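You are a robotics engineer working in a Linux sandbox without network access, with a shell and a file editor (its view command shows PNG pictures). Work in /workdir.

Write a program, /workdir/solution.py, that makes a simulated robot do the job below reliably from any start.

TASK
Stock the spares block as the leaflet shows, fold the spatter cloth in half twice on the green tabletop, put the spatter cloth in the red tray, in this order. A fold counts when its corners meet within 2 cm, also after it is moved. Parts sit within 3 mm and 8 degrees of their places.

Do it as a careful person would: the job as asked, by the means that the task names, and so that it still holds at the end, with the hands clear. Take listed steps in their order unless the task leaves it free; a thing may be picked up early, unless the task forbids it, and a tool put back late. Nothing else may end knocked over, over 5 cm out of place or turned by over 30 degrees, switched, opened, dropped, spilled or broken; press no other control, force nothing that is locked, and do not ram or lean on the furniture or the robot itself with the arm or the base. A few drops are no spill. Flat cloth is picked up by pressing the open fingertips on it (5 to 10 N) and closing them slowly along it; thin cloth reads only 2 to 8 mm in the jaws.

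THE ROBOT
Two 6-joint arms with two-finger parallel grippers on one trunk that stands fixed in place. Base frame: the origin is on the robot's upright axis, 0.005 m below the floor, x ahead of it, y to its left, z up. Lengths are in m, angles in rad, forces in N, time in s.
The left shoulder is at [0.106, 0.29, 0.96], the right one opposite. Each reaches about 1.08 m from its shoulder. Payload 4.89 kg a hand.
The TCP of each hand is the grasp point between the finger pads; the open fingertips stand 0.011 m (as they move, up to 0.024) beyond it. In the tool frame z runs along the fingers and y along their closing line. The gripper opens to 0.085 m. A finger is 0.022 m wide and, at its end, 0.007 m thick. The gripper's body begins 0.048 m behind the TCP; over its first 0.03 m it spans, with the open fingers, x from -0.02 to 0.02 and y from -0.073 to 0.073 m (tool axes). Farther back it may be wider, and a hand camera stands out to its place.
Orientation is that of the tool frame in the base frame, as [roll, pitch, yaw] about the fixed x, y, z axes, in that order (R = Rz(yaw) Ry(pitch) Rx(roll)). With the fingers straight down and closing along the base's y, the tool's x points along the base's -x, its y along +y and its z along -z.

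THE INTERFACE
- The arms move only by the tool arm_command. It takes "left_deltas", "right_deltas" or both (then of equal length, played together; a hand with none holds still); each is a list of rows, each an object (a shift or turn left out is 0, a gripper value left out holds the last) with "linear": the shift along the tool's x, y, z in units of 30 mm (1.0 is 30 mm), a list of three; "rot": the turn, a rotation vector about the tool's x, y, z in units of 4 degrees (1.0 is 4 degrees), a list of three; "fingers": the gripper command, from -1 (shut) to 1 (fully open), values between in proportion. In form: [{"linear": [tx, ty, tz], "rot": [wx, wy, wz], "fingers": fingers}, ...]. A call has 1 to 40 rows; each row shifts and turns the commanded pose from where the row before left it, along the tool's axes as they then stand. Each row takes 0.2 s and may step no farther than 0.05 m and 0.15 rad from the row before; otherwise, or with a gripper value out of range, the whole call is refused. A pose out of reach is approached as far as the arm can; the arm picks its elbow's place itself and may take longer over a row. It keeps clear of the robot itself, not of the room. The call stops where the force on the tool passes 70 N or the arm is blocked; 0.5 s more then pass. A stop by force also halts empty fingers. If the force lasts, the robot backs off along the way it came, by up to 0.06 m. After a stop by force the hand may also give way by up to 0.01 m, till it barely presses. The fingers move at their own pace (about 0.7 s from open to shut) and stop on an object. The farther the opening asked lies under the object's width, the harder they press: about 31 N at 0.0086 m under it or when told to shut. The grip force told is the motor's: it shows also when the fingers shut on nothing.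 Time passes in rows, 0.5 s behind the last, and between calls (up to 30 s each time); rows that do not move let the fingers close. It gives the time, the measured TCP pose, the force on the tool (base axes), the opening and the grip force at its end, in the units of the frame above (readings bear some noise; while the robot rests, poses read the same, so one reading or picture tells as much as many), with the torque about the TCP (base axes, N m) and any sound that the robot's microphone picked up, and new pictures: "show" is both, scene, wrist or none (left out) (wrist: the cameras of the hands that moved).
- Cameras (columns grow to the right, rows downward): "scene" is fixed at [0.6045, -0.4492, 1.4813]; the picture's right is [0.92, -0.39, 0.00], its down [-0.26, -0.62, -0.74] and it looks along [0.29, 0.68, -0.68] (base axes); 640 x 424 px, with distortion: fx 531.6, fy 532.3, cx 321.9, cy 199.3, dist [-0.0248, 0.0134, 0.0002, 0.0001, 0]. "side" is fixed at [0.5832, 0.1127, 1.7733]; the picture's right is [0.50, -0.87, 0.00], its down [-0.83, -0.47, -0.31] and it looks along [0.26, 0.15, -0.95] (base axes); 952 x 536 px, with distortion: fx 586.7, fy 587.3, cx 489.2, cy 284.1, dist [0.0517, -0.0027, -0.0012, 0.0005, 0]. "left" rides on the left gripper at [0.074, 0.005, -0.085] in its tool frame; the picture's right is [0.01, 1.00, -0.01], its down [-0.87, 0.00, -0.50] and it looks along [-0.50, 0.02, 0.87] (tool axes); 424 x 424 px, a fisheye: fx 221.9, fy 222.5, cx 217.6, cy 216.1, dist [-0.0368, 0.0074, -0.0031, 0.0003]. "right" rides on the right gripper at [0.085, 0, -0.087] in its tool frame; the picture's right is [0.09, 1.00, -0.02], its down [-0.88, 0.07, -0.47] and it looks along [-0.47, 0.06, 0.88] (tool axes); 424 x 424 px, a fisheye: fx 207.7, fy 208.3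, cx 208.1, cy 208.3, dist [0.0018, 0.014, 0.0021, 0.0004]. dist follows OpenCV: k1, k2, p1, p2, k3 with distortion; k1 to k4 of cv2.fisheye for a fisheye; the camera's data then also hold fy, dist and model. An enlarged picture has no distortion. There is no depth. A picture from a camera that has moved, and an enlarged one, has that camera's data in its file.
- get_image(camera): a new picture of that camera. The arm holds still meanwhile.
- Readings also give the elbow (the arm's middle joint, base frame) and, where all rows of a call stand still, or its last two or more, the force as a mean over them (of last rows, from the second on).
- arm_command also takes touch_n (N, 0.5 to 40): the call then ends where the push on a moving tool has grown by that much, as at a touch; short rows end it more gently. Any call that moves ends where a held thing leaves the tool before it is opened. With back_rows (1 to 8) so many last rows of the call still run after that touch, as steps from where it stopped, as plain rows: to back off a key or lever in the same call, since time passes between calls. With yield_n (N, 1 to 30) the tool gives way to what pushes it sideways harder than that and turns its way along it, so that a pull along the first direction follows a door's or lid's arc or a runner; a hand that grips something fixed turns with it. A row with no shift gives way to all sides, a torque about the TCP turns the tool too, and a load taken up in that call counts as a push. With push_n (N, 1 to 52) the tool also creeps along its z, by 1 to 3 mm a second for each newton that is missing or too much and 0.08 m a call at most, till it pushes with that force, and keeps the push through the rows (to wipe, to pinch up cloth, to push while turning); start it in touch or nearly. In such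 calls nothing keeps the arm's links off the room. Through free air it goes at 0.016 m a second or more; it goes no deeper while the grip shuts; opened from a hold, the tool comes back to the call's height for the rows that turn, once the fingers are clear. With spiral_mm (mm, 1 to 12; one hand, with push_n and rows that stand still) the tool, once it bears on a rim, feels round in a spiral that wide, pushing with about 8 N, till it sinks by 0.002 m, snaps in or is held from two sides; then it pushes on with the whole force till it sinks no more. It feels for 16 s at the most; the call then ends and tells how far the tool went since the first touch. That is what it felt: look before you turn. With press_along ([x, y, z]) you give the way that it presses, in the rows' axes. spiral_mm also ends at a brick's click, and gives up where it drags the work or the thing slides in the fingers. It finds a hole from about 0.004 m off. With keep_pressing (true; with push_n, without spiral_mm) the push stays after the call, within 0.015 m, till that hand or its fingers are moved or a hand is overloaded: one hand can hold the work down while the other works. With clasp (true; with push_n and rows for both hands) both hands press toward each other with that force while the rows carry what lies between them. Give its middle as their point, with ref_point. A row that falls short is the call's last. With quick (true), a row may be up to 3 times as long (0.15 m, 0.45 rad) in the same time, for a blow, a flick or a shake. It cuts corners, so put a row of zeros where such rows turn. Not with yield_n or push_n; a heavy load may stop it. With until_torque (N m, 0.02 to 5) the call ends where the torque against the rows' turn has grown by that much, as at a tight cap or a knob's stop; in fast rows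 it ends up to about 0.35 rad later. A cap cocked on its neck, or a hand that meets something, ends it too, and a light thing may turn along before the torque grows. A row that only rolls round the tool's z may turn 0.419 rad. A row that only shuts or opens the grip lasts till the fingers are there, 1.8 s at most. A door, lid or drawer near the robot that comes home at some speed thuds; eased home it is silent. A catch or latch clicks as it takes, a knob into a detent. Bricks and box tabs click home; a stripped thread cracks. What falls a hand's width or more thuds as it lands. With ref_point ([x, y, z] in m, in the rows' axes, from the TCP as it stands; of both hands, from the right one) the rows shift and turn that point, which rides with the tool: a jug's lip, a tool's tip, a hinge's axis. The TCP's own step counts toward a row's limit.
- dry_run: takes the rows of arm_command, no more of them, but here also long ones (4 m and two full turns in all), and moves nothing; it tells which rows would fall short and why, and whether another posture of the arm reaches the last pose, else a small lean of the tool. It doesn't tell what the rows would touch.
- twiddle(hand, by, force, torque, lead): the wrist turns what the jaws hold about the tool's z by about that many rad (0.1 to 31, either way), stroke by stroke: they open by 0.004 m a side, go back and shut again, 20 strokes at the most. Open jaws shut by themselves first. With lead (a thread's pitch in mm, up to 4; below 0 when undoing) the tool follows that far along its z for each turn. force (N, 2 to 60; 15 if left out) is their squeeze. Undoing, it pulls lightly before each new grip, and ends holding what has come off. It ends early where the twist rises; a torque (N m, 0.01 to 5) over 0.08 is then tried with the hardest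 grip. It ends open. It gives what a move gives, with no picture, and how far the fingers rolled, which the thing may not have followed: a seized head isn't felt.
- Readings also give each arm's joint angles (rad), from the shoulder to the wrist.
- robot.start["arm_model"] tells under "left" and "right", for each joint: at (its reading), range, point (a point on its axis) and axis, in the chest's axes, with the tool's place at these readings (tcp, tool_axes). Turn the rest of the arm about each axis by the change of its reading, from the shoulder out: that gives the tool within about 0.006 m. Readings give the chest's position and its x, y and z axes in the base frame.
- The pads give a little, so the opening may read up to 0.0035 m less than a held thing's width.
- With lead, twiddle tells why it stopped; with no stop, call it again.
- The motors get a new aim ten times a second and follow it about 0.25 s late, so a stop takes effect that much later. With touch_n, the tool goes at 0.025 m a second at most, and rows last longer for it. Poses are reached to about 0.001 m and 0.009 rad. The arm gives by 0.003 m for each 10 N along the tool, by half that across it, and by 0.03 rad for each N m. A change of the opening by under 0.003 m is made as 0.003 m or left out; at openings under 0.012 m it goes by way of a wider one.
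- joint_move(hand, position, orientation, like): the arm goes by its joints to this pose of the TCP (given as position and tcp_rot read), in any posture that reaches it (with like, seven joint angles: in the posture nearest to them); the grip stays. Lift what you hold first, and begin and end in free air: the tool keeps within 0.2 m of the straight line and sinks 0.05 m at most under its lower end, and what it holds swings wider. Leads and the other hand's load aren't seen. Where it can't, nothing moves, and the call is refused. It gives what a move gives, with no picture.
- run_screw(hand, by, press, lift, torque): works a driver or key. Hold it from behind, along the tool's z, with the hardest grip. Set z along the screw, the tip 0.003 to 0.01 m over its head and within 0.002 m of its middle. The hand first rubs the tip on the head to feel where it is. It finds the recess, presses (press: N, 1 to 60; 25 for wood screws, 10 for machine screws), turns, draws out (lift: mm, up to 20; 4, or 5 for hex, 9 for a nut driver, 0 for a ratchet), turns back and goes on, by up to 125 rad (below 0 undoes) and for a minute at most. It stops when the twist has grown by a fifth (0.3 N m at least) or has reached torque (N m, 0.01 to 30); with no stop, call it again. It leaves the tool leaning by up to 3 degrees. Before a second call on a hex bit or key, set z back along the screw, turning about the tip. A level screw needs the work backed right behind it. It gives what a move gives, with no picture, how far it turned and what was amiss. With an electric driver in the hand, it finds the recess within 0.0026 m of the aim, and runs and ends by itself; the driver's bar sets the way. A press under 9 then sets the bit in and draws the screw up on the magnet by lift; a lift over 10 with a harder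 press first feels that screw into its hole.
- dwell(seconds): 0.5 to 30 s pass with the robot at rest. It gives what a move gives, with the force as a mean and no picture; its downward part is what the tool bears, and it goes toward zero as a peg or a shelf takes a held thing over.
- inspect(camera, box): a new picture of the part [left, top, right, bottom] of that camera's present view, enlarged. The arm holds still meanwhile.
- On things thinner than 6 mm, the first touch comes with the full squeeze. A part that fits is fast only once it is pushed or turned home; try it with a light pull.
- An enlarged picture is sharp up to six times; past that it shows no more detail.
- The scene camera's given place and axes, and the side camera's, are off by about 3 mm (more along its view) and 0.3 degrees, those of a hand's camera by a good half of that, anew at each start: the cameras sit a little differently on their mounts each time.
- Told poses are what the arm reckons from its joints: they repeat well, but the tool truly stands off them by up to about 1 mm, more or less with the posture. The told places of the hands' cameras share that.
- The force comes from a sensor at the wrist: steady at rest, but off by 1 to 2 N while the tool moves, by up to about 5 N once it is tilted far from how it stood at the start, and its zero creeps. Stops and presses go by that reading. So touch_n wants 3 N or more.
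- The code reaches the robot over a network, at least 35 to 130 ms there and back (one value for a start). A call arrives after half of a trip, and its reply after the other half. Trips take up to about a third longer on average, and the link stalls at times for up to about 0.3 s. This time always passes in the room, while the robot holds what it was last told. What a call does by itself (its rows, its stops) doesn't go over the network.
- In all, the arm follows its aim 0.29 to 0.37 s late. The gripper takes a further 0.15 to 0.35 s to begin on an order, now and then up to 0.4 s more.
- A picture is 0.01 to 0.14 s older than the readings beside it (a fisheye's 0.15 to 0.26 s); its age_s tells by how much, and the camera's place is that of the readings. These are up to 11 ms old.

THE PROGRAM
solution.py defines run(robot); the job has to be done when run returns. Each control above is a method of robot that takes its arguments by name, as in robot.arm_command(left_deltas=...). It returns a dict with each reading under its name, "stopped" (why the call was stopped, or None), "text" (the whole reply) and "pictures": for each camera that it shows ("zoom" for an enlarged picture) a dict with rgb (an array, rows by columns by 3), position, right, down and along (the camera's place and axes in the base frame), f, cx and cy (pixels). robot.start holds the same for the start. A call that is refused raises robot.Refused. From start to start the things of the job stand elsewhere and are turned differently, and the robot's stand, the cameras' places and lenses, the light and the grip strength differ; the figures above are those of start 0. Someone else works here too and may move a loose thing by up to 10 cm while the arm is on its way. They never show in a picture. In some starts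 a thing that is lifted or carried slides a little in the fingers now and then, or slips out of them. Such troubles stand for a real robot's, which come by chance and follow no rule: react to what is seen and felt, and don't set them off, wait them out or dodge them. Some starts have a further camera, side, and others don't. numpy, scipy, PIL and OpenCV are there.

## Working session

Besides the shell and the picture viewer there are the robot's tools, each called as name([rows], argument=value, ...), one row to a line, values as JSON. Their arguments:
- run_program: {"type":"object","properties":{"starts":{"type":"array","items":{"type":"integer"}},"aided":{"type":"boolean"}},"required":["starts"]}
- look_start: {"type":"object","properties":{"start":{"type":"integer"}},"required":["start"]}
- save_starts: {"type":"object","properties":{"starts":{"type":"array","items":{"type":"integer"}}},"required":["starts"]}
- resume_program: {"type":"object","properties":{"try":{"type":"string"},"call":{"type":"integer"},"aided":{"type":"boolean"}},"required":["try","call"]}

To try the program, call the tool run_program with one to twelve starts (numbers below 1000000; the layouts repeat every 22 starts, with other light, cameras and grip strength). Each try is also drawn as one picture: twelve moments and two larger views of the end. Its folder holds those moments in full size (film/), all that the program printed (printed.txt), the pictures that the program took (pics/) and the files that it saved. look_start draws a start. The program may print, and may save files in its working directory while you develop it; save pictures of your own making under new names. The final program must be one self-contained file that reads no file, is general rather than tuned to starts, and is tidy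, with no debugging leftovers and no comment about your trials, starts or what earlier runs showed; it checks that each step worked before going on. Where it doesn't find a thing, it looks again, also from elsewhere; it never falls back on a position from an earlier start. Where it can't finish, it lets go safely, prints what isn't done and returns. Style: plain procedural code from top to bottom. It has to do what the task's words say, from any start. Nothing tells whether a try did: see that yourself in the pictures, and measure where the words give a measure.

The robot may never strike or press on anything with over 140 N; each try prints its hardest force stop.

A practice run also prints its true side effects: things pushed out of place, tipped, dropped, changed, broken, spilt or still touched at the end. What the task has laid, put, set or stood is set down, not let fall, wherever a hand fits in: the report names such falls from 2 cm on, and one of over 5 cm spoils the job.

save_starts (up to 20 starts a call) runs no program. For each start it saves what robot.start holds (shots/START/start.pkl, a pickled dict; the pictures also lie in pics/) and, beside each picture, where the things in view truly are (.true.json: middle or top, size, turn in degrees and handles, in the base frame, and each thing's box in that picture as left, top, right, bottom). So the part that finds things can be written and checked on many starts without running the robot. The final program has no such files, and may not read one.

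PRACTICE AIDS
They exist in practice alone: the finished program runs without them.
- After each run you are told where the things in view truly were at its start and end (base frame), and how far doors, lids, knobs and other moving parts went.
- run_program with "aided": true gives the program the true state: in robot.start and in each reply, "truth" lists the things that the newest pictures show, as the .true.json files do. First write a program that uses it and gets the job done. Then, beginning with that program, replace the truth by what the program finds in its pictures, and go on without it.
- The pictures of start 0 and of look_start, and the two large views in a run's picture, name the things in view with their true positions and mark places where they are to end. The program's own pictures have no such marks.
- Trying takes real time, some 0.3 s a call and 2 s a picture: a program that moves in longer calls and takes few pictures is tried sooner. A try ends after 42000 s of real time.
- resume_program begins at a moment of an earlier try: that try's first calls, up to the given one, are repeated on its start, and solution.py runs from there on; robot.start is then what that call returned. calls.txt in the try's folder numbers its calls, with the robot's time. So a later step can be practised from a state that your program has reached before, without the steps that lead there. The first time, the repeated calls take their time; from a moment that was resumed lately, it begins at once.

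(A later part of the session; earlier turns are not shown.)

View /workdir/tmp/m.png

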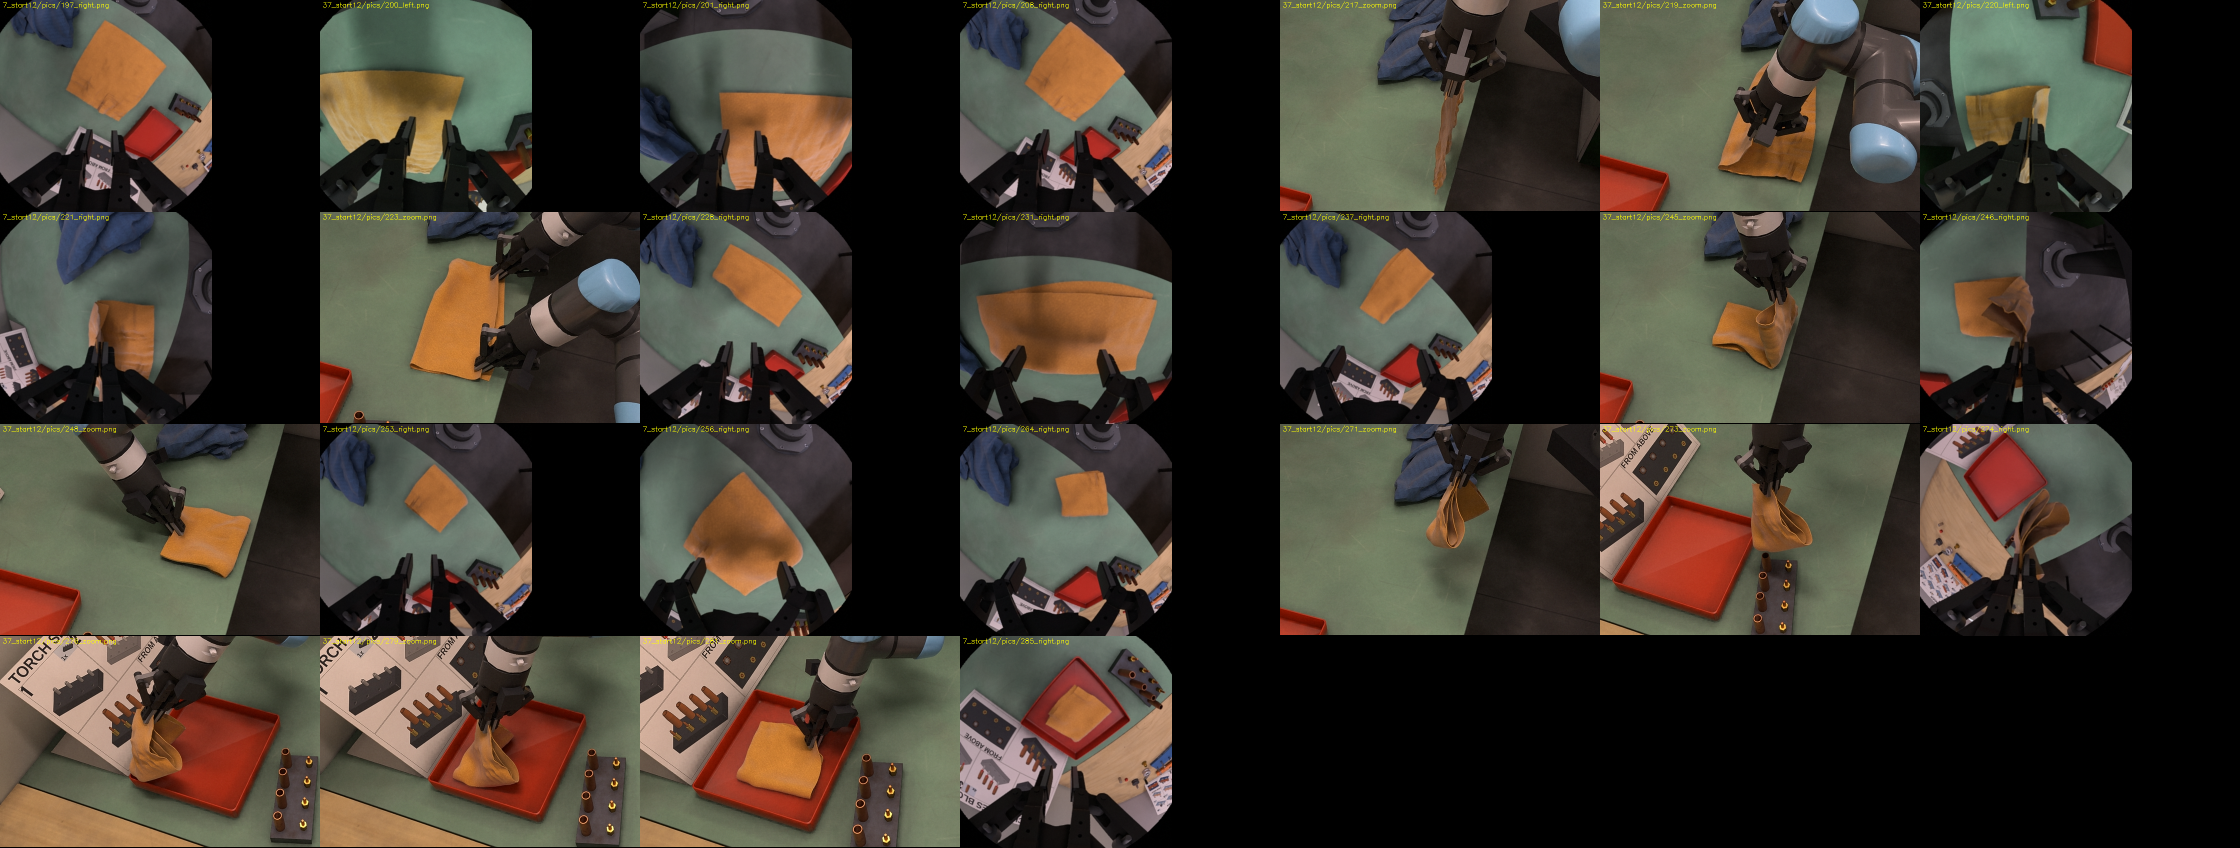

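```bash
cd /workdir && wc src/*.py && cat mk && cat src/a_base.py
```

```text
   279   1418  10956 src/a_base.py
   290   1862  14144 src/c_plan.py
   435   2823  22610 src/d_see.py
    92    702   5673 src/dev.py
    33    234   1812 src/dev2.py
   197    980   8692 src/e_survey.py
   138    752   6284 src/f_parts.py
   327   2166  17135 src/g_cloth.py
    24     87    844 src/h_run.py
    41    254   1860 src/x1.py
    34    251   1750 src/x10.py
   147    994   8147 src/x11.py
    33    229   1572 src/x12.py
    11     28    386 src/x13.py
    31    195   1270 src/x14.py
    35    316   2260 src/x15.py
    13     59    677 src/x16.py
    12     65    541 src/x17.py
    33    208   1377 src/x2.py
    35    311   2019 src/x3.py
    31    183   1283 src/x4.py
    39    318   2139 src/x5.py
    35    334   2318 src/x6.py
    29    277   1811 src/x7.py
    41    317   2145 src/x8.py
    35    249   1620 src/x9.py
     6     14    132 src/xc.py
     5     21    249 src/xf.py
  2461  15647 121706 total
#!/bin/bash
cd /workdir; cat src/a_base.py src/c_plan.py src/d_see.py src/e_survey.py src/f_parts.py $(ls src/[gh]_*.py 2>/dev/null) src/dev.py $(for x in "$@"; do echo src/$x.py; done) > solution.py && python -c "import solution"
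import math

import cv2
import numpy as np
from scipy import ndimage
from scipy.optimize import least_squares
from scipy.spatial.transform import Rotation

UP = np.array([0.0, 0.0, 1.0])
HANDS = ("left", "right")
FULL_OPENING = 0.085
USUAL_TABLE_HEIGHT = 0.75

# What the program knows at the moment: the robot, its last readings and what it has seen.
S = {}


# ---------------------------------------------------------------- geometry

def unit(v):
    v = np.asarray(v, float)
    return v / max(np.linalg.norm(v), 1e-12)


def cross(a, b):
    return np.array([a[1] * b[2] - a[2] * b[1], a[2] * b[0] - a[0] * b[2], a[0] * b[1] - a[1] * b[0]])


def heading(angle):
    return np.array([math.cos(angle), math.sin(angle), 0.0])


def bearing(direction):
    return math.atan2(direction[1], direction[0])


def at_height(point, z):
    return np.array([point[0], point[1], z])


def turn(axis, angle):
    return Rotation.from_rotvec(unit(axis) * angle).as_matrix()


def tool_frame(along, closing):
    """Orientation with the fingers along one direction and closing along another."""
    z = unit(along)
    y = unit(closing - z * (closing @ z))
    return np.column_stack([cross(y, z), y, z])


# ---------------------------------------------------------------- the arms

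def read_arm(start, hand):
    """Link lengths of an arm, from the model that the robot gives."""
    model = start["arm_model"][hand]
    point, axis = np.array(model["point"]), np.array(model["axis"])
    side = axis[1]
    flat = point - np.outer(point @ side, side)
    tcp = np.array(model["tcp"])
    return {"shoulder": np.array(start["chest position"]) + point[0],
            "upper": np.linalg.norm(flat[3] - flat[1]),
            "fore": np.linalg.norm(flat[4] - flat[3]),
            "offset": (point[5] - point[0]) @ side,
            "wrist": abs((point[6] - point[5]) @ axis[5]),
            "tool": abs((tcp - point[5]) @ axis[6]),
            "bend": model["range"][4],
            "roll": model["range"][6][1]}


def wrist_axes(hand, p, z):
    """The wrist's middle, the normal of the arm's plane and the axis of the fifth joint."""
    arm = S["arm"][hand]
    middle = p - arm["tool"] * z
    d = middle - arm["shoulder"]
    azimuth = math.atan2(d[1], d[0]) - math.asin(arm["offset"] / max(math.hypot(d[0], d[1]), 0.15))
    side = heading(azimuth + math.pi / 2)
    return middle, side, unit(cross(z, side))


def posture(hand, p, R):
    """How much reach is to spare at a pose, the last joint's angle and the places of the wrist joints."""
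    arm = S["arm"][hand]
    middle, side, fifth = wrist_axes(hand, p, R[:, 2])
    second = middle - arm["wrist"] * fifth
    first = second - arm["offset"] * side
    spare = arm["upper"] + arm["fore"] - np.linalg.norm(first - arm["shoulder"])
    roll = math.atan2(fifth @ R[:, 1], -fifth @ R[:, 0])
    return spare, roll, (middle, second, first)


def rolled(hand, p, z, roll):
    """The orientation with the fingers along z and the last joint at the given angle."""
    fifth = wrist_axes(hand, p, z)[2]
    x = -fifth * math.cos(roll) - cross(z, fifth) * math.sin(roll)
    return np.column_stack([x, cross(z, x), z])


def reaches(hand, p, R, margin=0.012):
    """Whether the arm takes a pose inside its joints' ranges and away from the wrist's singular posture."""
    arm = S["arm"][hand]
    spare, roll, (_, second, first) = posture(hand, p, R)
    side = (second - first) / arm["offset"]
    if not margin < spare < 0.6 or abs(roll) > arm["roll"] - 0.08 or abs(side @ R[:, 2]) > 0.85:
        return False
    span = np.linalg.norm(first - arm["shoulder"])
    bend = (math.acos((first - arm["shoulder"])[2] / span)
            + math.acos((arm["fore"] ** 2 + span ** 2 - arm["upper"] ** 2) / (2 * arm["fore"] * span))
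            + math.atan2(R[:, 2] @ cross(side, UP), -R[2, 2]))
    return arm["bend"][0] + 0.1 < bend < arm["bend"][1] - 0.1


def note(reply):
    """Keep the readings of a reply."""
    for hand in HANDS:
        if hand + "_position" in reply:
            S["pose"][hand] = (np.array(reply[hand + "_position"], float),
                               Rotation.from_euler("xyz", reply[hand + "_tcp_rot"]).as_matrix())
            S["width"][hand] = reply[hand + "_width"]
            S["grip"][hand] = reply[hand + "_gripper_force"]
    return reply


def between(hand, a, b, count):
    """Poses from a to b; the last joint turns the way that stays inside its range."""
    (p0, R0), (p1, R1) = a, b
    r0, r1 = posture(hand, p0, R0)[1], posture(hand, p1, R1)[1]
    poses = []
    for t in np.arange(1, count + 1) / count:
        p = p0 + t * (p1 - p0)
        poses.append((p, rolled(hand, p, unit((1 - t) * R0[:, 2] + t * R1[:, 2]), r0 + t * (r1 - r0))))
    return poses


def angle_between(R0, R1):
    return math.acos(np.clip((np.trace(R0.T @ R1) - 1) / 2, -1, 1))


def rows_needed(hand, a, b, step, swing):
    count = max(1, math.ceil(np.linalg.norm(b[0] - a[0]) / step),
                math.ceil(abs(posture(hand, *a)[1] - posture(hand, *b)[1])))
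    while count < 200:
        poses = [a] + between(hand, a, b, count)
        fastest = max(angle_between(u[1], v[1]) for u, v in zip(poses, poses[1:]))
        if fastest <= swing:
            break
        count = math.ceil(count * fastest / swing)
    return count


def rows_through(pose, poses, openings):
    rows = []
    for (p0, R0), (p1, R1) in zip([pose] + poses, poses):
        rows.append({"linear": (R0.T @ (p1 - p0) / 0.03).tolist(),
                     "rot": (Rotation.from_matrix(R0.T @ R1).as_rotvec() / math.radians(4)).tolist()})
    for row, opening in zip(rows, openings):
        row["fingers"] = float(np.clip(2 * opening / FULL_OPENING - 1, -1, 1))
    return rows


def send(paths, openings=(), **options):
    """One call through the poses of each hand. The robot's aim is tracked, or read where it has strayed."""
    deltas = {hand + "_deltas": rows_through(S["aim"][hand], poses, openings) for hand, poses in paths.items()}
    reply = note(S["robot"].arm_command(**deltas, **options))
    for hand, poses in paths.items():
        (p, R), (q, Q) = poses[-1], S["pose"][hand]
        if reply["stopped"] or np.linalg.norm(p - q) > 0.0015:
            p = q
        S["aim"][hand] = (p, Q if angle_between(R, Q) > 0.015 else R)
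    return reply


def move_together(routes, step=0.04, swing=0.13, opening=None, **options):
    """Lead each hand through its waypoints, in step with the other; gives the last reply."""
    legs = {hand: list(zip([S["aim"][hand]] + route, route)) for hand, route in routes.items()}
    paths = {hand: [] for hand in routes}
    for ends in zip(*legs.values()):
        count = max(rows_needed(hand, a, b, step, swing) for hand, (a, b) in zip(legs, ends))
        for hand, (a, b) in zip(legs, ends):
            paths[hand] += between(hand, a, b, count)
    for first in range(0, max(len(poses) for poses in paths.values()), 40):
        reply = send({hand: poses[first:first + 40] for hand, poses in paths.items()},
                     [] if opening is None else [opening], **options)
        if reply["stopped"]:
            break
    return reply


def move(hand, route, **options):
    return move_together({hand: route}, **options)


def arrived(hand, pose, within=0.004):
    p, R = S["pose"][hand]
    return np.linalg.norm(p - pose[0]) < within and angle_between(R, pose[1]) < 0.06


def go(hand, route, **options):
    """Move through free air; whether the hand got there."""
    return not move(hand, route, **options)["stopped"] and arrived(hand, route[-1], 0.008)


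def set_fingers(hand, opening):
    send({hand: [S["aim"][hand]]}, [opening])
    return S["width"][hand]


def begin(robot):
    S.clear()
    S.update(robot=robot, pose={}, width={}, grip={}, mount={}, green={}, loose=[], seated={}, scale=1.0,
             top=USUAL_TABLE_HEIGHT, block=None, cloth=None, taken=None,
             arm={hand: read_arm(robot.start, hand) for hand in HANDS})
    note(robot.start)
    S["aim"] = dict(S["pose"])
    S["cameras"] = {name: remounted(picture, name) for name, picture in robot.start["pictures"].items()}


# ---------------------------------------------------------------- the cameras

def camera_axes(picture):
    return np.column_stack([picture["right"], picture["down"], picture["along"]])


def project(picture, points):
    """Pixels of points of the base frame."""
    c = (np.asarray(points, float) - picture["position"]) @ camera_axes(picture)
    depth = np.maximum(c[..., 2], 1e-3)
    x, y = c[..., 0] / depth, c[..., 1] / depth
    k = picture.get("dist")
    if picture.get("model") == "fisheye":
        r = np.maximum(np.hypot(x, y), 1e-9)
        a = np.arctan(r)
        gain = a * (1 + k[0] * a ** 2 + k[1] * a ** 4 + k[2] * a ** 6 + k[3] * a ** 8) / r
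        x, y = x * gain, y * gain
    elif k is not None:
        rr = np.minimum(x * x + y * y, 2.0)
        gain = 1 + k[0] * rr + k[1] * rr ** 2 + k[4] * rr ** 3
        x, y = (x * gain + 2 * k[2] * x * y + k[3] * (rr + 2 * x * x),
                y * gain + k[2] * (rr + 2 * y * y) + 2 * k[3] * x * y)
    return np.stack([picture["f"] * x + picture["cx"], picture.get("fy", picture["f"]) * y + picture["cy"]], -1)


def remounted(picture, camera):
    """A picture with its camera's name, the pose of the hand that bears it, and the correction of its mount."""
    shift, twist = S["mount"].get(camera, (np.zeros(3), np.zeros(3)))
    axes = camera_axes(picture)
    right, down, along = (axes @ Rotation.from_rotvec(twist).as_matrix()).T
    return dict(picture, position=picture["position"] + axes @ shift, right=right, down=down, along=along,
                camera=camera, hands={hand: (S["pose"][hand], S["width"][hand]) for hand in HANDS})


def look(camera):
    return remounted(S["robot"].get_image(camera=camera)["pictures"][camera], camera)


def present_view(camera):
    """The data of a camera as it stands now."""
    if camera not in S["cameras"]:
        S["cameras"][camera] = look(camera)
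    picture = S["cameras"][camera]
    if camera not in HANDS:
        return picture
    (p0, R0), (p, R) = picture["hands"][camera][0], S["pose"][camera]
    return dict(picture, position=p + R @ R0.T @ (picture["position"] - p0),
                **{key: R @ R0.T @ picture[key] for key in ("right", "down", "along")})


def zoom(camera, point, radius):
    """An enlarged picture of what lies within the radius of a point."""
    view = present_view(camera)
    ray = unit(point - view["position"])
    a = unit(cross(ray, view["down"]))
    b = cross(ray, a)
    pixels = project(view, [point + radius * d for d in (a, -a, b, -b)])
    height, width = view["rgb"].shape[:2]
    low = np.clip(pixels.min(0), 0, [width - 20, height - 20])
    high = np.clip(pixels.max(0), low + 20, [width, height])
    box = [int(round(v)) for v in (*low, *high)]
    return remounted(S["robot"].inspect(camera=camera, box=box)["pictures"]["zoom"], camera)
```

```bash
cd /workdir && cat src/g_cloth.py src/h_run.py
```

```text
# ---------------------------------------------------------------- looking at the cloth

# An edge of the cloth is (middle, direction away from the robot, length).
OUTWARD = {"left": 1, "right": -1}


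def see_cloth(hand):
    """Look at the cloth from above; notes what is round it and gives its shape."""
    for height in (0.16 + np.ptp(S["cloth"] @ S["inward"]) / 2, 0.34, 0.38, 0.34):
        centre = at_height(rectangle(S["cloth"]).mean(0), S["top"])
        spot = on_table(np.clip(depth_behind_edge(centre) + 0.05, 0.14, 0.42), centre @ S["leftward"])
        go_high({hand: view_pose(hand, spot, height)})
        picture = look(hand)
        points = cloth_points([picture], centre, 0.5)
        if points is not None:
            shape = cloth_shape(points, S["inward"])
            S["cloth"], S["clutter"] = shape["outline"], clutter(picture, centre)
            if np.linalg.norm(shape["centre"] - centre) < 0.05:
                refit_edge(picture, centre @ S["leftward"])
                return shape
    raise RuntimeError("the cloth was not found")


def expect_cloth(edge, length):
    middle, inward, width = edge
    S["cloth"] = np.array([middle + u * length * inward + v * width / 2 * cross(UP, inward)
                           for u, v in ((0, -1), (1, -1), (1, 1), (0, 1))])


def within(points, outline, margin):
    return points is not None and all(depth_in(outline, point) > -margin for point in hull(points))


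def folds_in(shape):
    """How often the cloth is folded in half, by its size against its size when flat; None if it lies otherwise."""
    sides = np.sort([shape["length"], shape["width"]]) / S["flat"]
    for folds, expected in enumerate(((1, 1), (0.5, 1), (0.5, 0.5))):
        if shape["fill"] > 0.88 and np.abs(sides - expected).max() < 0.1:
            return folds
    return None


def seen_edge(hands, expected, way):
    """The cloth's near (way 1) or far (way -1) edge on the table, by the corner that each hand's camera sees of it."""
    middle, inward, width = expected
    left, shifts = cross(UP, inward), []
    for hand in hands:
        corner = middle + OUTWARD[hand] * width / 2 * left
        points = cloth_points([look(hand)], corner, 0.09, 0.001)
        if points is not None:
            shift = at_height(points[np.argmax(points @ (OUTWARD[hand] * left - way * inward))] - corner, 0)
            shifts += [shift] * int(np.linalg.norm(shift) < 0.06)
    if not shifts:
        return expected
    return middle + np.mean(shifts, 0), cross(unit(width * left + shifts[0] - shifts[-1]), UP), width


# ---------------------------------------------------------------- sliding and clamping the cloth

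# The cloth is slid over the table's edge and clamped there, one finger under it and one on it.
# A hold gives for each hand how far to the left of an edge's middle it clamps, and how far it is swung round.
FLAT_OVERHANG, STRIP_OVERHANG, CORNER_OVERHANG = 0.021, 0.029, 0.036
EDGE_GAP, CLAMP_TILT, CLAMP_OPENING, CORNER_INSET = 0.003, 1.0, 0.048, 0.03


def holding_cloth(hands):
    return all(0.001 < S["width"][hand] < 0.012 for hand in hands)


def leaning(hand, pose_at, least):
    """Of the poses that a function gives for a lean, the first that the arm reaches from the least lean on."""
    poses = (pose_at(tilt) for tilt in np.arange(least, 1.2, 0.05))
    return next((pose for pose in poses if reaches(hand, *pose)), pose_at(least))


def clamp_pose(hand, hold, edge, ahead, height, tilt, opening=0.0):
    """A hand's pose with its lower fingertip so far ahead of an edge and above it, and its camera outward."""
    (middle, inward, _), (aside, swing) = edge, hold[hand]
    left, way = cross(UP, inward), turn(UP, swing) @ inward
    tip = middle + aside * left + ahead * inward + height * UP
    clamping = tool_frame(lean(way, CLAMP_TILT), OUTWARD[hand] * lean(way, CLAMP_TILT + math.pi / 2))

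    def pose_at(tilt):
        R = turn(left, CLAMP_TILT - tilt) @ clamping
        return tip + R @ [0, math.copysign(opening / 2, R[2, 1]), -fingertip(opening)], R
    return leaning(hand, pose_at, tilt) if tilt < CLAMP_TILT else pose_at(tilt)


def best_hold(asides, side):
    """The least swung hold that the arms can take at a place along the table's edge, or None."""
    rim = (on_table(0, side), S["inward"], 0)
    for swing in (0, -0.15, -0.3, -0.45, -0.6) if len(asides) > 1 else (0,):
        hold = {hand: (aside, swing) for hand, aside in asides.items()}
        if all(reaches(hand, *clamp_pose(hand, hold, rim, ahead, height, CLAMP_TILT)) for hand in hold
               for ahead, height in ((-0.1, 0.05), (-0.05, 0.1), (0, 0), (0, 0.1))):
            return hold
    return None


def best_side(asides, wanted, length, width):
    """The place along the table's edge where a cloth of this size lies clear of other things and is easy to clamp."""
    others = S["clutter"][depth_behind_edge(S["clutter"]) < length] @ S["leftward"]

    def cost(side):
        hold, gap = best_hold(asides, side), np.abs(others - side).min(initial=1) - width / 2
        swing = -min(swing for _, swing in hold.values()) if hold else 100
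        return 8 * max(0.025 - gap, 0) + abs(side - wanted) + 0.5 * swing
    return min(wanted + np.arange(-0.2, 0.201, 0.01), key=cost)


def angle_to_inward(direction):
    return math.atan2(-direction @ S["leftward"], direction @ S["inward"])


def slide_cloth(presses, closing, opening, pivot, goals):
    """Press the fingers of each hand on a point of the cloth and lead a pivot through goals (point, angle turned).

    Gives whether the cloth still lay where it was seen.
    """
    def route(hand, closing):
        poses = []
        for goal, angle in [(pivot, 0)] + goals:
            point, span = goal + turn(UP, angle) @ (presses[hand] - pivot), turn(UP, angle) @ closing
            away = cross(span, UP) * np.sign(cross(span, UP) @ (point - S["arm"][hand]["shoulder"]))
            poses.append(leaning(hand, lambda tilt: tip_pose(point, tool_frame(lean(away, tilt), span), opening), 0))
        return poses

    def winding(hand, poses):
        rolls = [posture(hand, *pose)[1] for pose in poses]
        return np.abs(rolls).max() + 10 * (abs(rolls[-1] - rolls[0] + goals[-1][1]) > 2)

    routes = {hand: min(route(hand, closing), route(hand, -closing), key=lambda poses: winding(hand, poses)) for hand in presses}
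    go_high({hand: raised(poses[0], 0.2) for hand, poses in routes.items()})
    move_together({hand: [raised(poses[0], 0.04)] for hand, poses in routes.items()}, opening=opening)
    if not all(arrived(hand, raised(poses[0], 0.04)) and within(cloth_points([look(hand)], presses[hand], 0.1), S["cloth"], 0.015)
               for hand, poses in routes.items()):
        return False
    move_together({hand: [raised(poses[0], 0.01)] for hand, poses in routes.items()}, step=0.015)
    send({hand: [S["aim"][hand]] * 7 for hand in routes}, push_n=4)
    move_together({hand: [raised(pose, (S["aim"][hand][0] - poses[0][0])[2]) for pose in poses[1:]]
                   for hand, poses in routes.items()}, step=0.006, swing=0.07, push_n=4)
    move_together({hand: [raised(S["aim"][hand], 0.04)] for hand in routes}, step=0.02)
    S["cloth"] = goals[-1][0] + (S["cloth"] - pivot) @ turn(UP, goals[-1][1]).T
    S["open"] = turn(UP, goals[-1][1]) @ S["open"]
    return True


def shape_as_expected(hand):
    """The cloth's shape if it lies where it was slid to, else None."""
    expected = S["cloth"]
    shape = see_cloth(hand)
    return shape if within(shape["outline"], expected, 0.03) and depth_behind_edge(shape["outline"]).min() < -0.005 else None


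def turn_to_edge(hand, shape, along, overhang):
    """Turn the folded cloth so that a direction in it points away from the robot and its near end overhangs the table.

    Gives its shape there, or None.
    """
    centre, length, angle = shape["centre"], np.ptp(shape["outline"] @ along), angle_to_inward(along)
    side = best_side({hand: 0}, centre @ S["leftward"], length, 0.2)
    goals = [(on_table(length / 2 + 0.01, side), angle)] * (abs(angle) > 0.3)
    goals.append((on_table(((centre - shape["outline"]) @ along).max() - overhang, side), angle))
    return shape_as_expected(hand) if slide_cloth({hand: centre}, along, FULL_OPENING, centre, goals) else None


def carry_cloth(hold, edge, path, **options):
    """Lead the hands along a path of (ahead, height, lean) from an edge; whether they still hold the cloth."""
    reply = move_together({hand: [clamp_pose(hand, hold, edge, *point) for point in path] for hand in hold}, **options)
    return not reply["stopped"] and holding_cloth(hold)


def work_fingers(hold, edge, path):
    """Move the hands and their fingers together through a path of (ahead, height, lean, opening), a row each."""
    send({hand: [clamp_pose(hand, hold, edge, *point) for point in path] for hand in hold}, [point[3] for point in path])


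def clamp_overhang(asides, middle):
    """Clamp the cloth beside a point that overhangs the table; gives the hold and the depth of the bite, or None."""
    hold = best_hold(asides, middle @ S["leftward"])
    if not hold:
        return None
    gap = EDGE_GAP + max(0.011 * abs(math.sin(swing)) for _, swing in hold.values())
    rim = (on_table(-gap, middle @ S["leftward"]), S["inward"], 0)
    way_in = [(ahead, height, CLAMP_TILT, CLAMP_OPENING)
              for ahead, height in ((-0.06, 0.03), (-0.05, -0.02), (-0.01, -0.024), (0, -0.024))]
    go_high({hand: clamp_pose(hand, hold, rim, -0.06, 0.14, 0.7) for hand in hold})
    carry_cloth(hold, rim, way_in[:-1], opening=CLAMP_OPENING)
    carry_cloth(hold, rim, way_in[-1:], step=0.003, touch_n=4)
    work_fingers(hold, rim, [(0, -opening / 2, CLAMP_TILT, opening) for opening in np.linspace(CLAMP_OPENING, 0.016, 9)])
    work_fingers(hold, rim, [(0, 0.002, CLAMP_TILT, 0)] * 4)
    if holding_cloth(hold):
        return hold, (rim[0] - middle) @ S["inward"]
    work_fingers(hold, rim, [(0, 0, CLAMP_TILT, 0.02)] * 3)
    carry_cloth(hold, rim, [(-0.04, -0.008, CLAMP_TILT, 0.02), way_in[0]])
    return None


def lay_edge(hold, edge, bite, tilt, level):
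    """Lower the held edge onto an edge, the fingers leaning toward the cloth, and draw them off it."""
    way = math.copysign(1, tilt)
    path = [(way * (bite + ahead), level + height, share * tilt)
            for ahead, height, share in ((0.032, 0.05, 0.7), (0.012, 0.022, 1), (0.007, 0.006, 1))]
    carry_cloth(hold, edge, path, step=0.012)
    work_fingers(hold, edge, [(*path[-1], opening) for opening in (0.014, 0.018, 0.022, 0.022)])
    carry_cloth(hold, edge, [(-0.008 * way, level + height, tilt, 0.022) for height in (bite + 0.005, 0.09)], step=0.01)


# ---------------------------------------------------------------- folding the cloth and putting it away

def fold_first(hand, shape):
    """Hang the cloth from its near corners, lay its lower half down away from the robot and bring the corners back."""
    middle, inward, width = near_edge(shape["outline"], shape["ahead"])
    left, asides = cross(UP, inward), {hand: OUTWARD[hand] * (width / 2 - CORNER_INSET) for hand in HANDS}
    presses = {hand: middle + 0.042 * inward + 0.95 * aside * left for hand, aside in asides.items()}
    if depth_behind_edge(middle) < 0.003:
        slide_cloth({hand: point + 0.03 * inward for hand, point in presses.items()}, left, 0.03, middle,
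                    [(middle + 0.045 * S["inward"], 0)])
        return
    side = best_side(asides, middle @ S["leftward"], shape["length"] - FLAT_OVERHANG, width)
    shape = (slide_cloth(presses, left, 0.03, middle, [(on_table(-FLAT_OVERHANG, side), angle_to_inward(inward))])
             and shape_as_expected(hand))
    clamped = shape and clamp_overhang(asides, near_edge(shape["outline"], shape["ahead"])[0])
    if not clamped:
        return
    hold, bite = clamped
    hang, laid = shape["length"] - bite, (on_table(0.03, side), S["inward"], width)
    if (carry_cloth(hold, laid, [(-0.03, 0.04, CLAMP_TILT), (0.05, 0.16, 0.5), (0.05, hang + 0.015, 0.1),
                                 (0, hang + 0.015, 0)], step=0.02)
            and carry_cloth(hold, laid, [(0, hang - 0.005, 0), (0.035, hang - 0.045, 0), (0.15, 0.115, 0.1),
                                         (0.09, 0.1, 0.3)], step=0.012)):
        laid = seen_edge(hold, laid, 1)
    lay_edge(hold, laid, bite + 0.003, 0.6, 0.004)
    expect_cloth(laid, shape["length"] / 2)
    S["open"] = -laid[1]


def fold_second(hand, shape):
    """Turn the strip end on, draw it toward the robot by its near end and turn that end over onto the far one."""
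    along = shape["ahead"] if shape["length"] > shape["width"] else cross(UP, shape["ahead"])
    shape = turn_to_edge(hand, shape, along * OUTWARD[hand] * np.sign(cross(UP, along) @ S["open"]), STRIP_OVERHANG)
    edge = shape and near_edge(shape["outline"], shape["ahead"])
    clamped = edge and clamp_overhang({hand: 0}, edge[0])
    if not clamped:
        return
    (hold, bite), half = clamped, shape["length"] / 2
    laid = (on_table(0.02 + half, edge[0] @ S["leftward"]), S["inward"], edge[2])
    arc = [(-half - (half - bite) * math.cos(angle), (half - bite) * math.sin(angle), min(1.4 - angle, CLAMP_TILT))
           for angle in np.linspace(0.2, 1.7, 7)]
    if carry_cloth(hold, laid, [(-half - 0.03, 0.01, CLAMP_TILT)] + arc, step=0.012):
        laid = seen_edge(hold, laid, -1)
    lay_edge(hold, laid, bite, -0.6, 0.008)
    expect_cloth(laid, -half)
    S["open"] = S["inward"] + OUTWARD[hand] * S["leftward"]


def diagonal(shape, direction):
    """The direction of the cloth's diagonal that is nearest to a given one."""
    return max((unit(corner - at_height(shape["centre"], corner[2])) for corner in rectangle(shape["outline"])),
               key=lambda way: way @ direction)


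def see_tray(hand, hold, height):
    """Carry the cloth to where the hand's camera sees all of the tray past it, and note the tray's place."""
    for aside in (0.12, 0.16, 0.08):
        middle = at_height(S["tray"].mean(0), S["top"])
        way = unit(at_height(middle - S["arm"][hand]["shoulder"], 0))
        if not carry_cloth(hold, (middle - OUTWARD[hand] * aside * cross(UP, way), way, 0), [(-0.14, height, 0.2)], step=0.02):
            return False
        area, corners = find_tray(look(hand), middle, 0.35)
        if area:
            S["tray"] = corners
            if area > 0.025:
                return True
    return False


def place_in_tray(hand, hold, length, bite):
    """The held corner's place and the cloth's direction, along that diagonal of the tray which suits the hand best."""
    middle = at_height(S["tray"].mean(0), S["top"] + TRAY_FLOOR)

    def cost(laid):
        first, last = (clamp_pose(hand, hold, laid, *point) for point in ((length - 0.02, length, 0.2), (bite, 0.01, 0.45)))
        return (10 * (not (reaches(hand, *first) and reaches(hand, *last))) + first[1][2, 2]
                + abs(posture(hand, *last)[1] - posture(hand, *S["aim"][hand])[1])
                - 100 * min(clearance(last, 0.022, obstacles(last[0])), 0.02))
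    return min(((middle - length / 2 * way, way, 0) for way in map(unit, S["tray"] - S["tray"].mean(0))), key=cost)


def carry_to_tray(hand, shape):
    """Hang the folded cloth from its open corner, set the opposite one into the tray's far corner and lay it down."""
    shape = turn_to_edge(hand, shape, diagonal(shape, -S["open"]), CORNER_OVERHANG)
    if not shape:
        return
    along = diagonal(shape, S["inward"])
    extent = (shape["outline"] - shape["centre"]) @ along
    corner, length = shape["centre"] + extent.min() * along, np.ptp(extent)
    clamped = clamp_overhang({hand: 0}, corner)
    if not clamped:
        return
    hold, bite = clamped
    hang, laid = length - bite, (on_table(0.02, corner @ S["leftward"]), S["inward"], 0)
    if (carry_cloth(hold, laid, [(-0.02, 0.04, CLAMP_TILT), (0.05, hang, 0.5), (0.05, hang + 0.1, 0.2)], step=0.02)
            and see_tray(hand, hold, hang + 0.1)):
        laid = place_in_tray(hand, hold, length, bite)
    carry_cloth(hold, laid, [(length - 0.02, hang + height, 0.2) for height in (0.1, 0.02)], step=0.02)
    carry_cloth(hold, laid, [(length - 0.025, hang - 0.005, 0.25), (length - 0.07, hang - 0.045, 0.3)], step=0.012)
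    lay_edge(hold, laid, bite - 0.005, 0.45, 0.002)
    S["cloth"] = laid[0] + (S["cloth"] - corner) @ turn(UP, -angle_to_inward(laid[1])).T
    S["open"] = -laid[1]


def fold_and_stow(hand):
    """Look at the cloth and do what is due, till it lies in the tray folded twice."""
    S["open"] = -S["inward"]
    for _ in range(12):
        shape = see_cloth(hand)
        S.setdefault("flat", (shape["length"] + shape["width"]) / 2)
        folds = folds_in(shape)
        require(folds is not None, "the cloth lies in a heap")
        if folds == 2 and within(shape["outline"], S["tray"], 0.006):
            return
        require(depth_in(S["tray"], shape["centre"]) < -0.03, "the cloth lies on the tray's rim")
        (fold_first, fold_second, carry_to_tray)[folds](hand, shape)
    raise RuntimeError("the cloth could not be taken hold of")


# ---------------------------------------------------------------- the job

def let_go():
    """Set down whatever a hand still holds, and bring both hands clear of the work."""
    for hand in HANDS:
        if S["width"][hand] > 0.001 and S["grip"][hand] > 8:
            p, R = S["aim"][hand]
            move(hand, [(at_height(p, S["top"] + 0.03), R)], step=0.005, touch_n=4)
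            set_fingers(hand, S["width"][hand] + 0.015)
    go_high({})


def run(robot):
    begin(robot)
    to_do = ["stock the spares block", "fold the spatter cloth twice and put it in the red tray"]
    try:
        stock_block(find_workplace())
        to_do.pop(0)
        fold_and_stow(nearest_hand(S["tray"].mean(0)))
    except (RuntimeError, robot.Refused) as trouble:
        print(f"Stopped: {trouble}. Not done: {'; '.join(to_do)}.")
    let_go()
```

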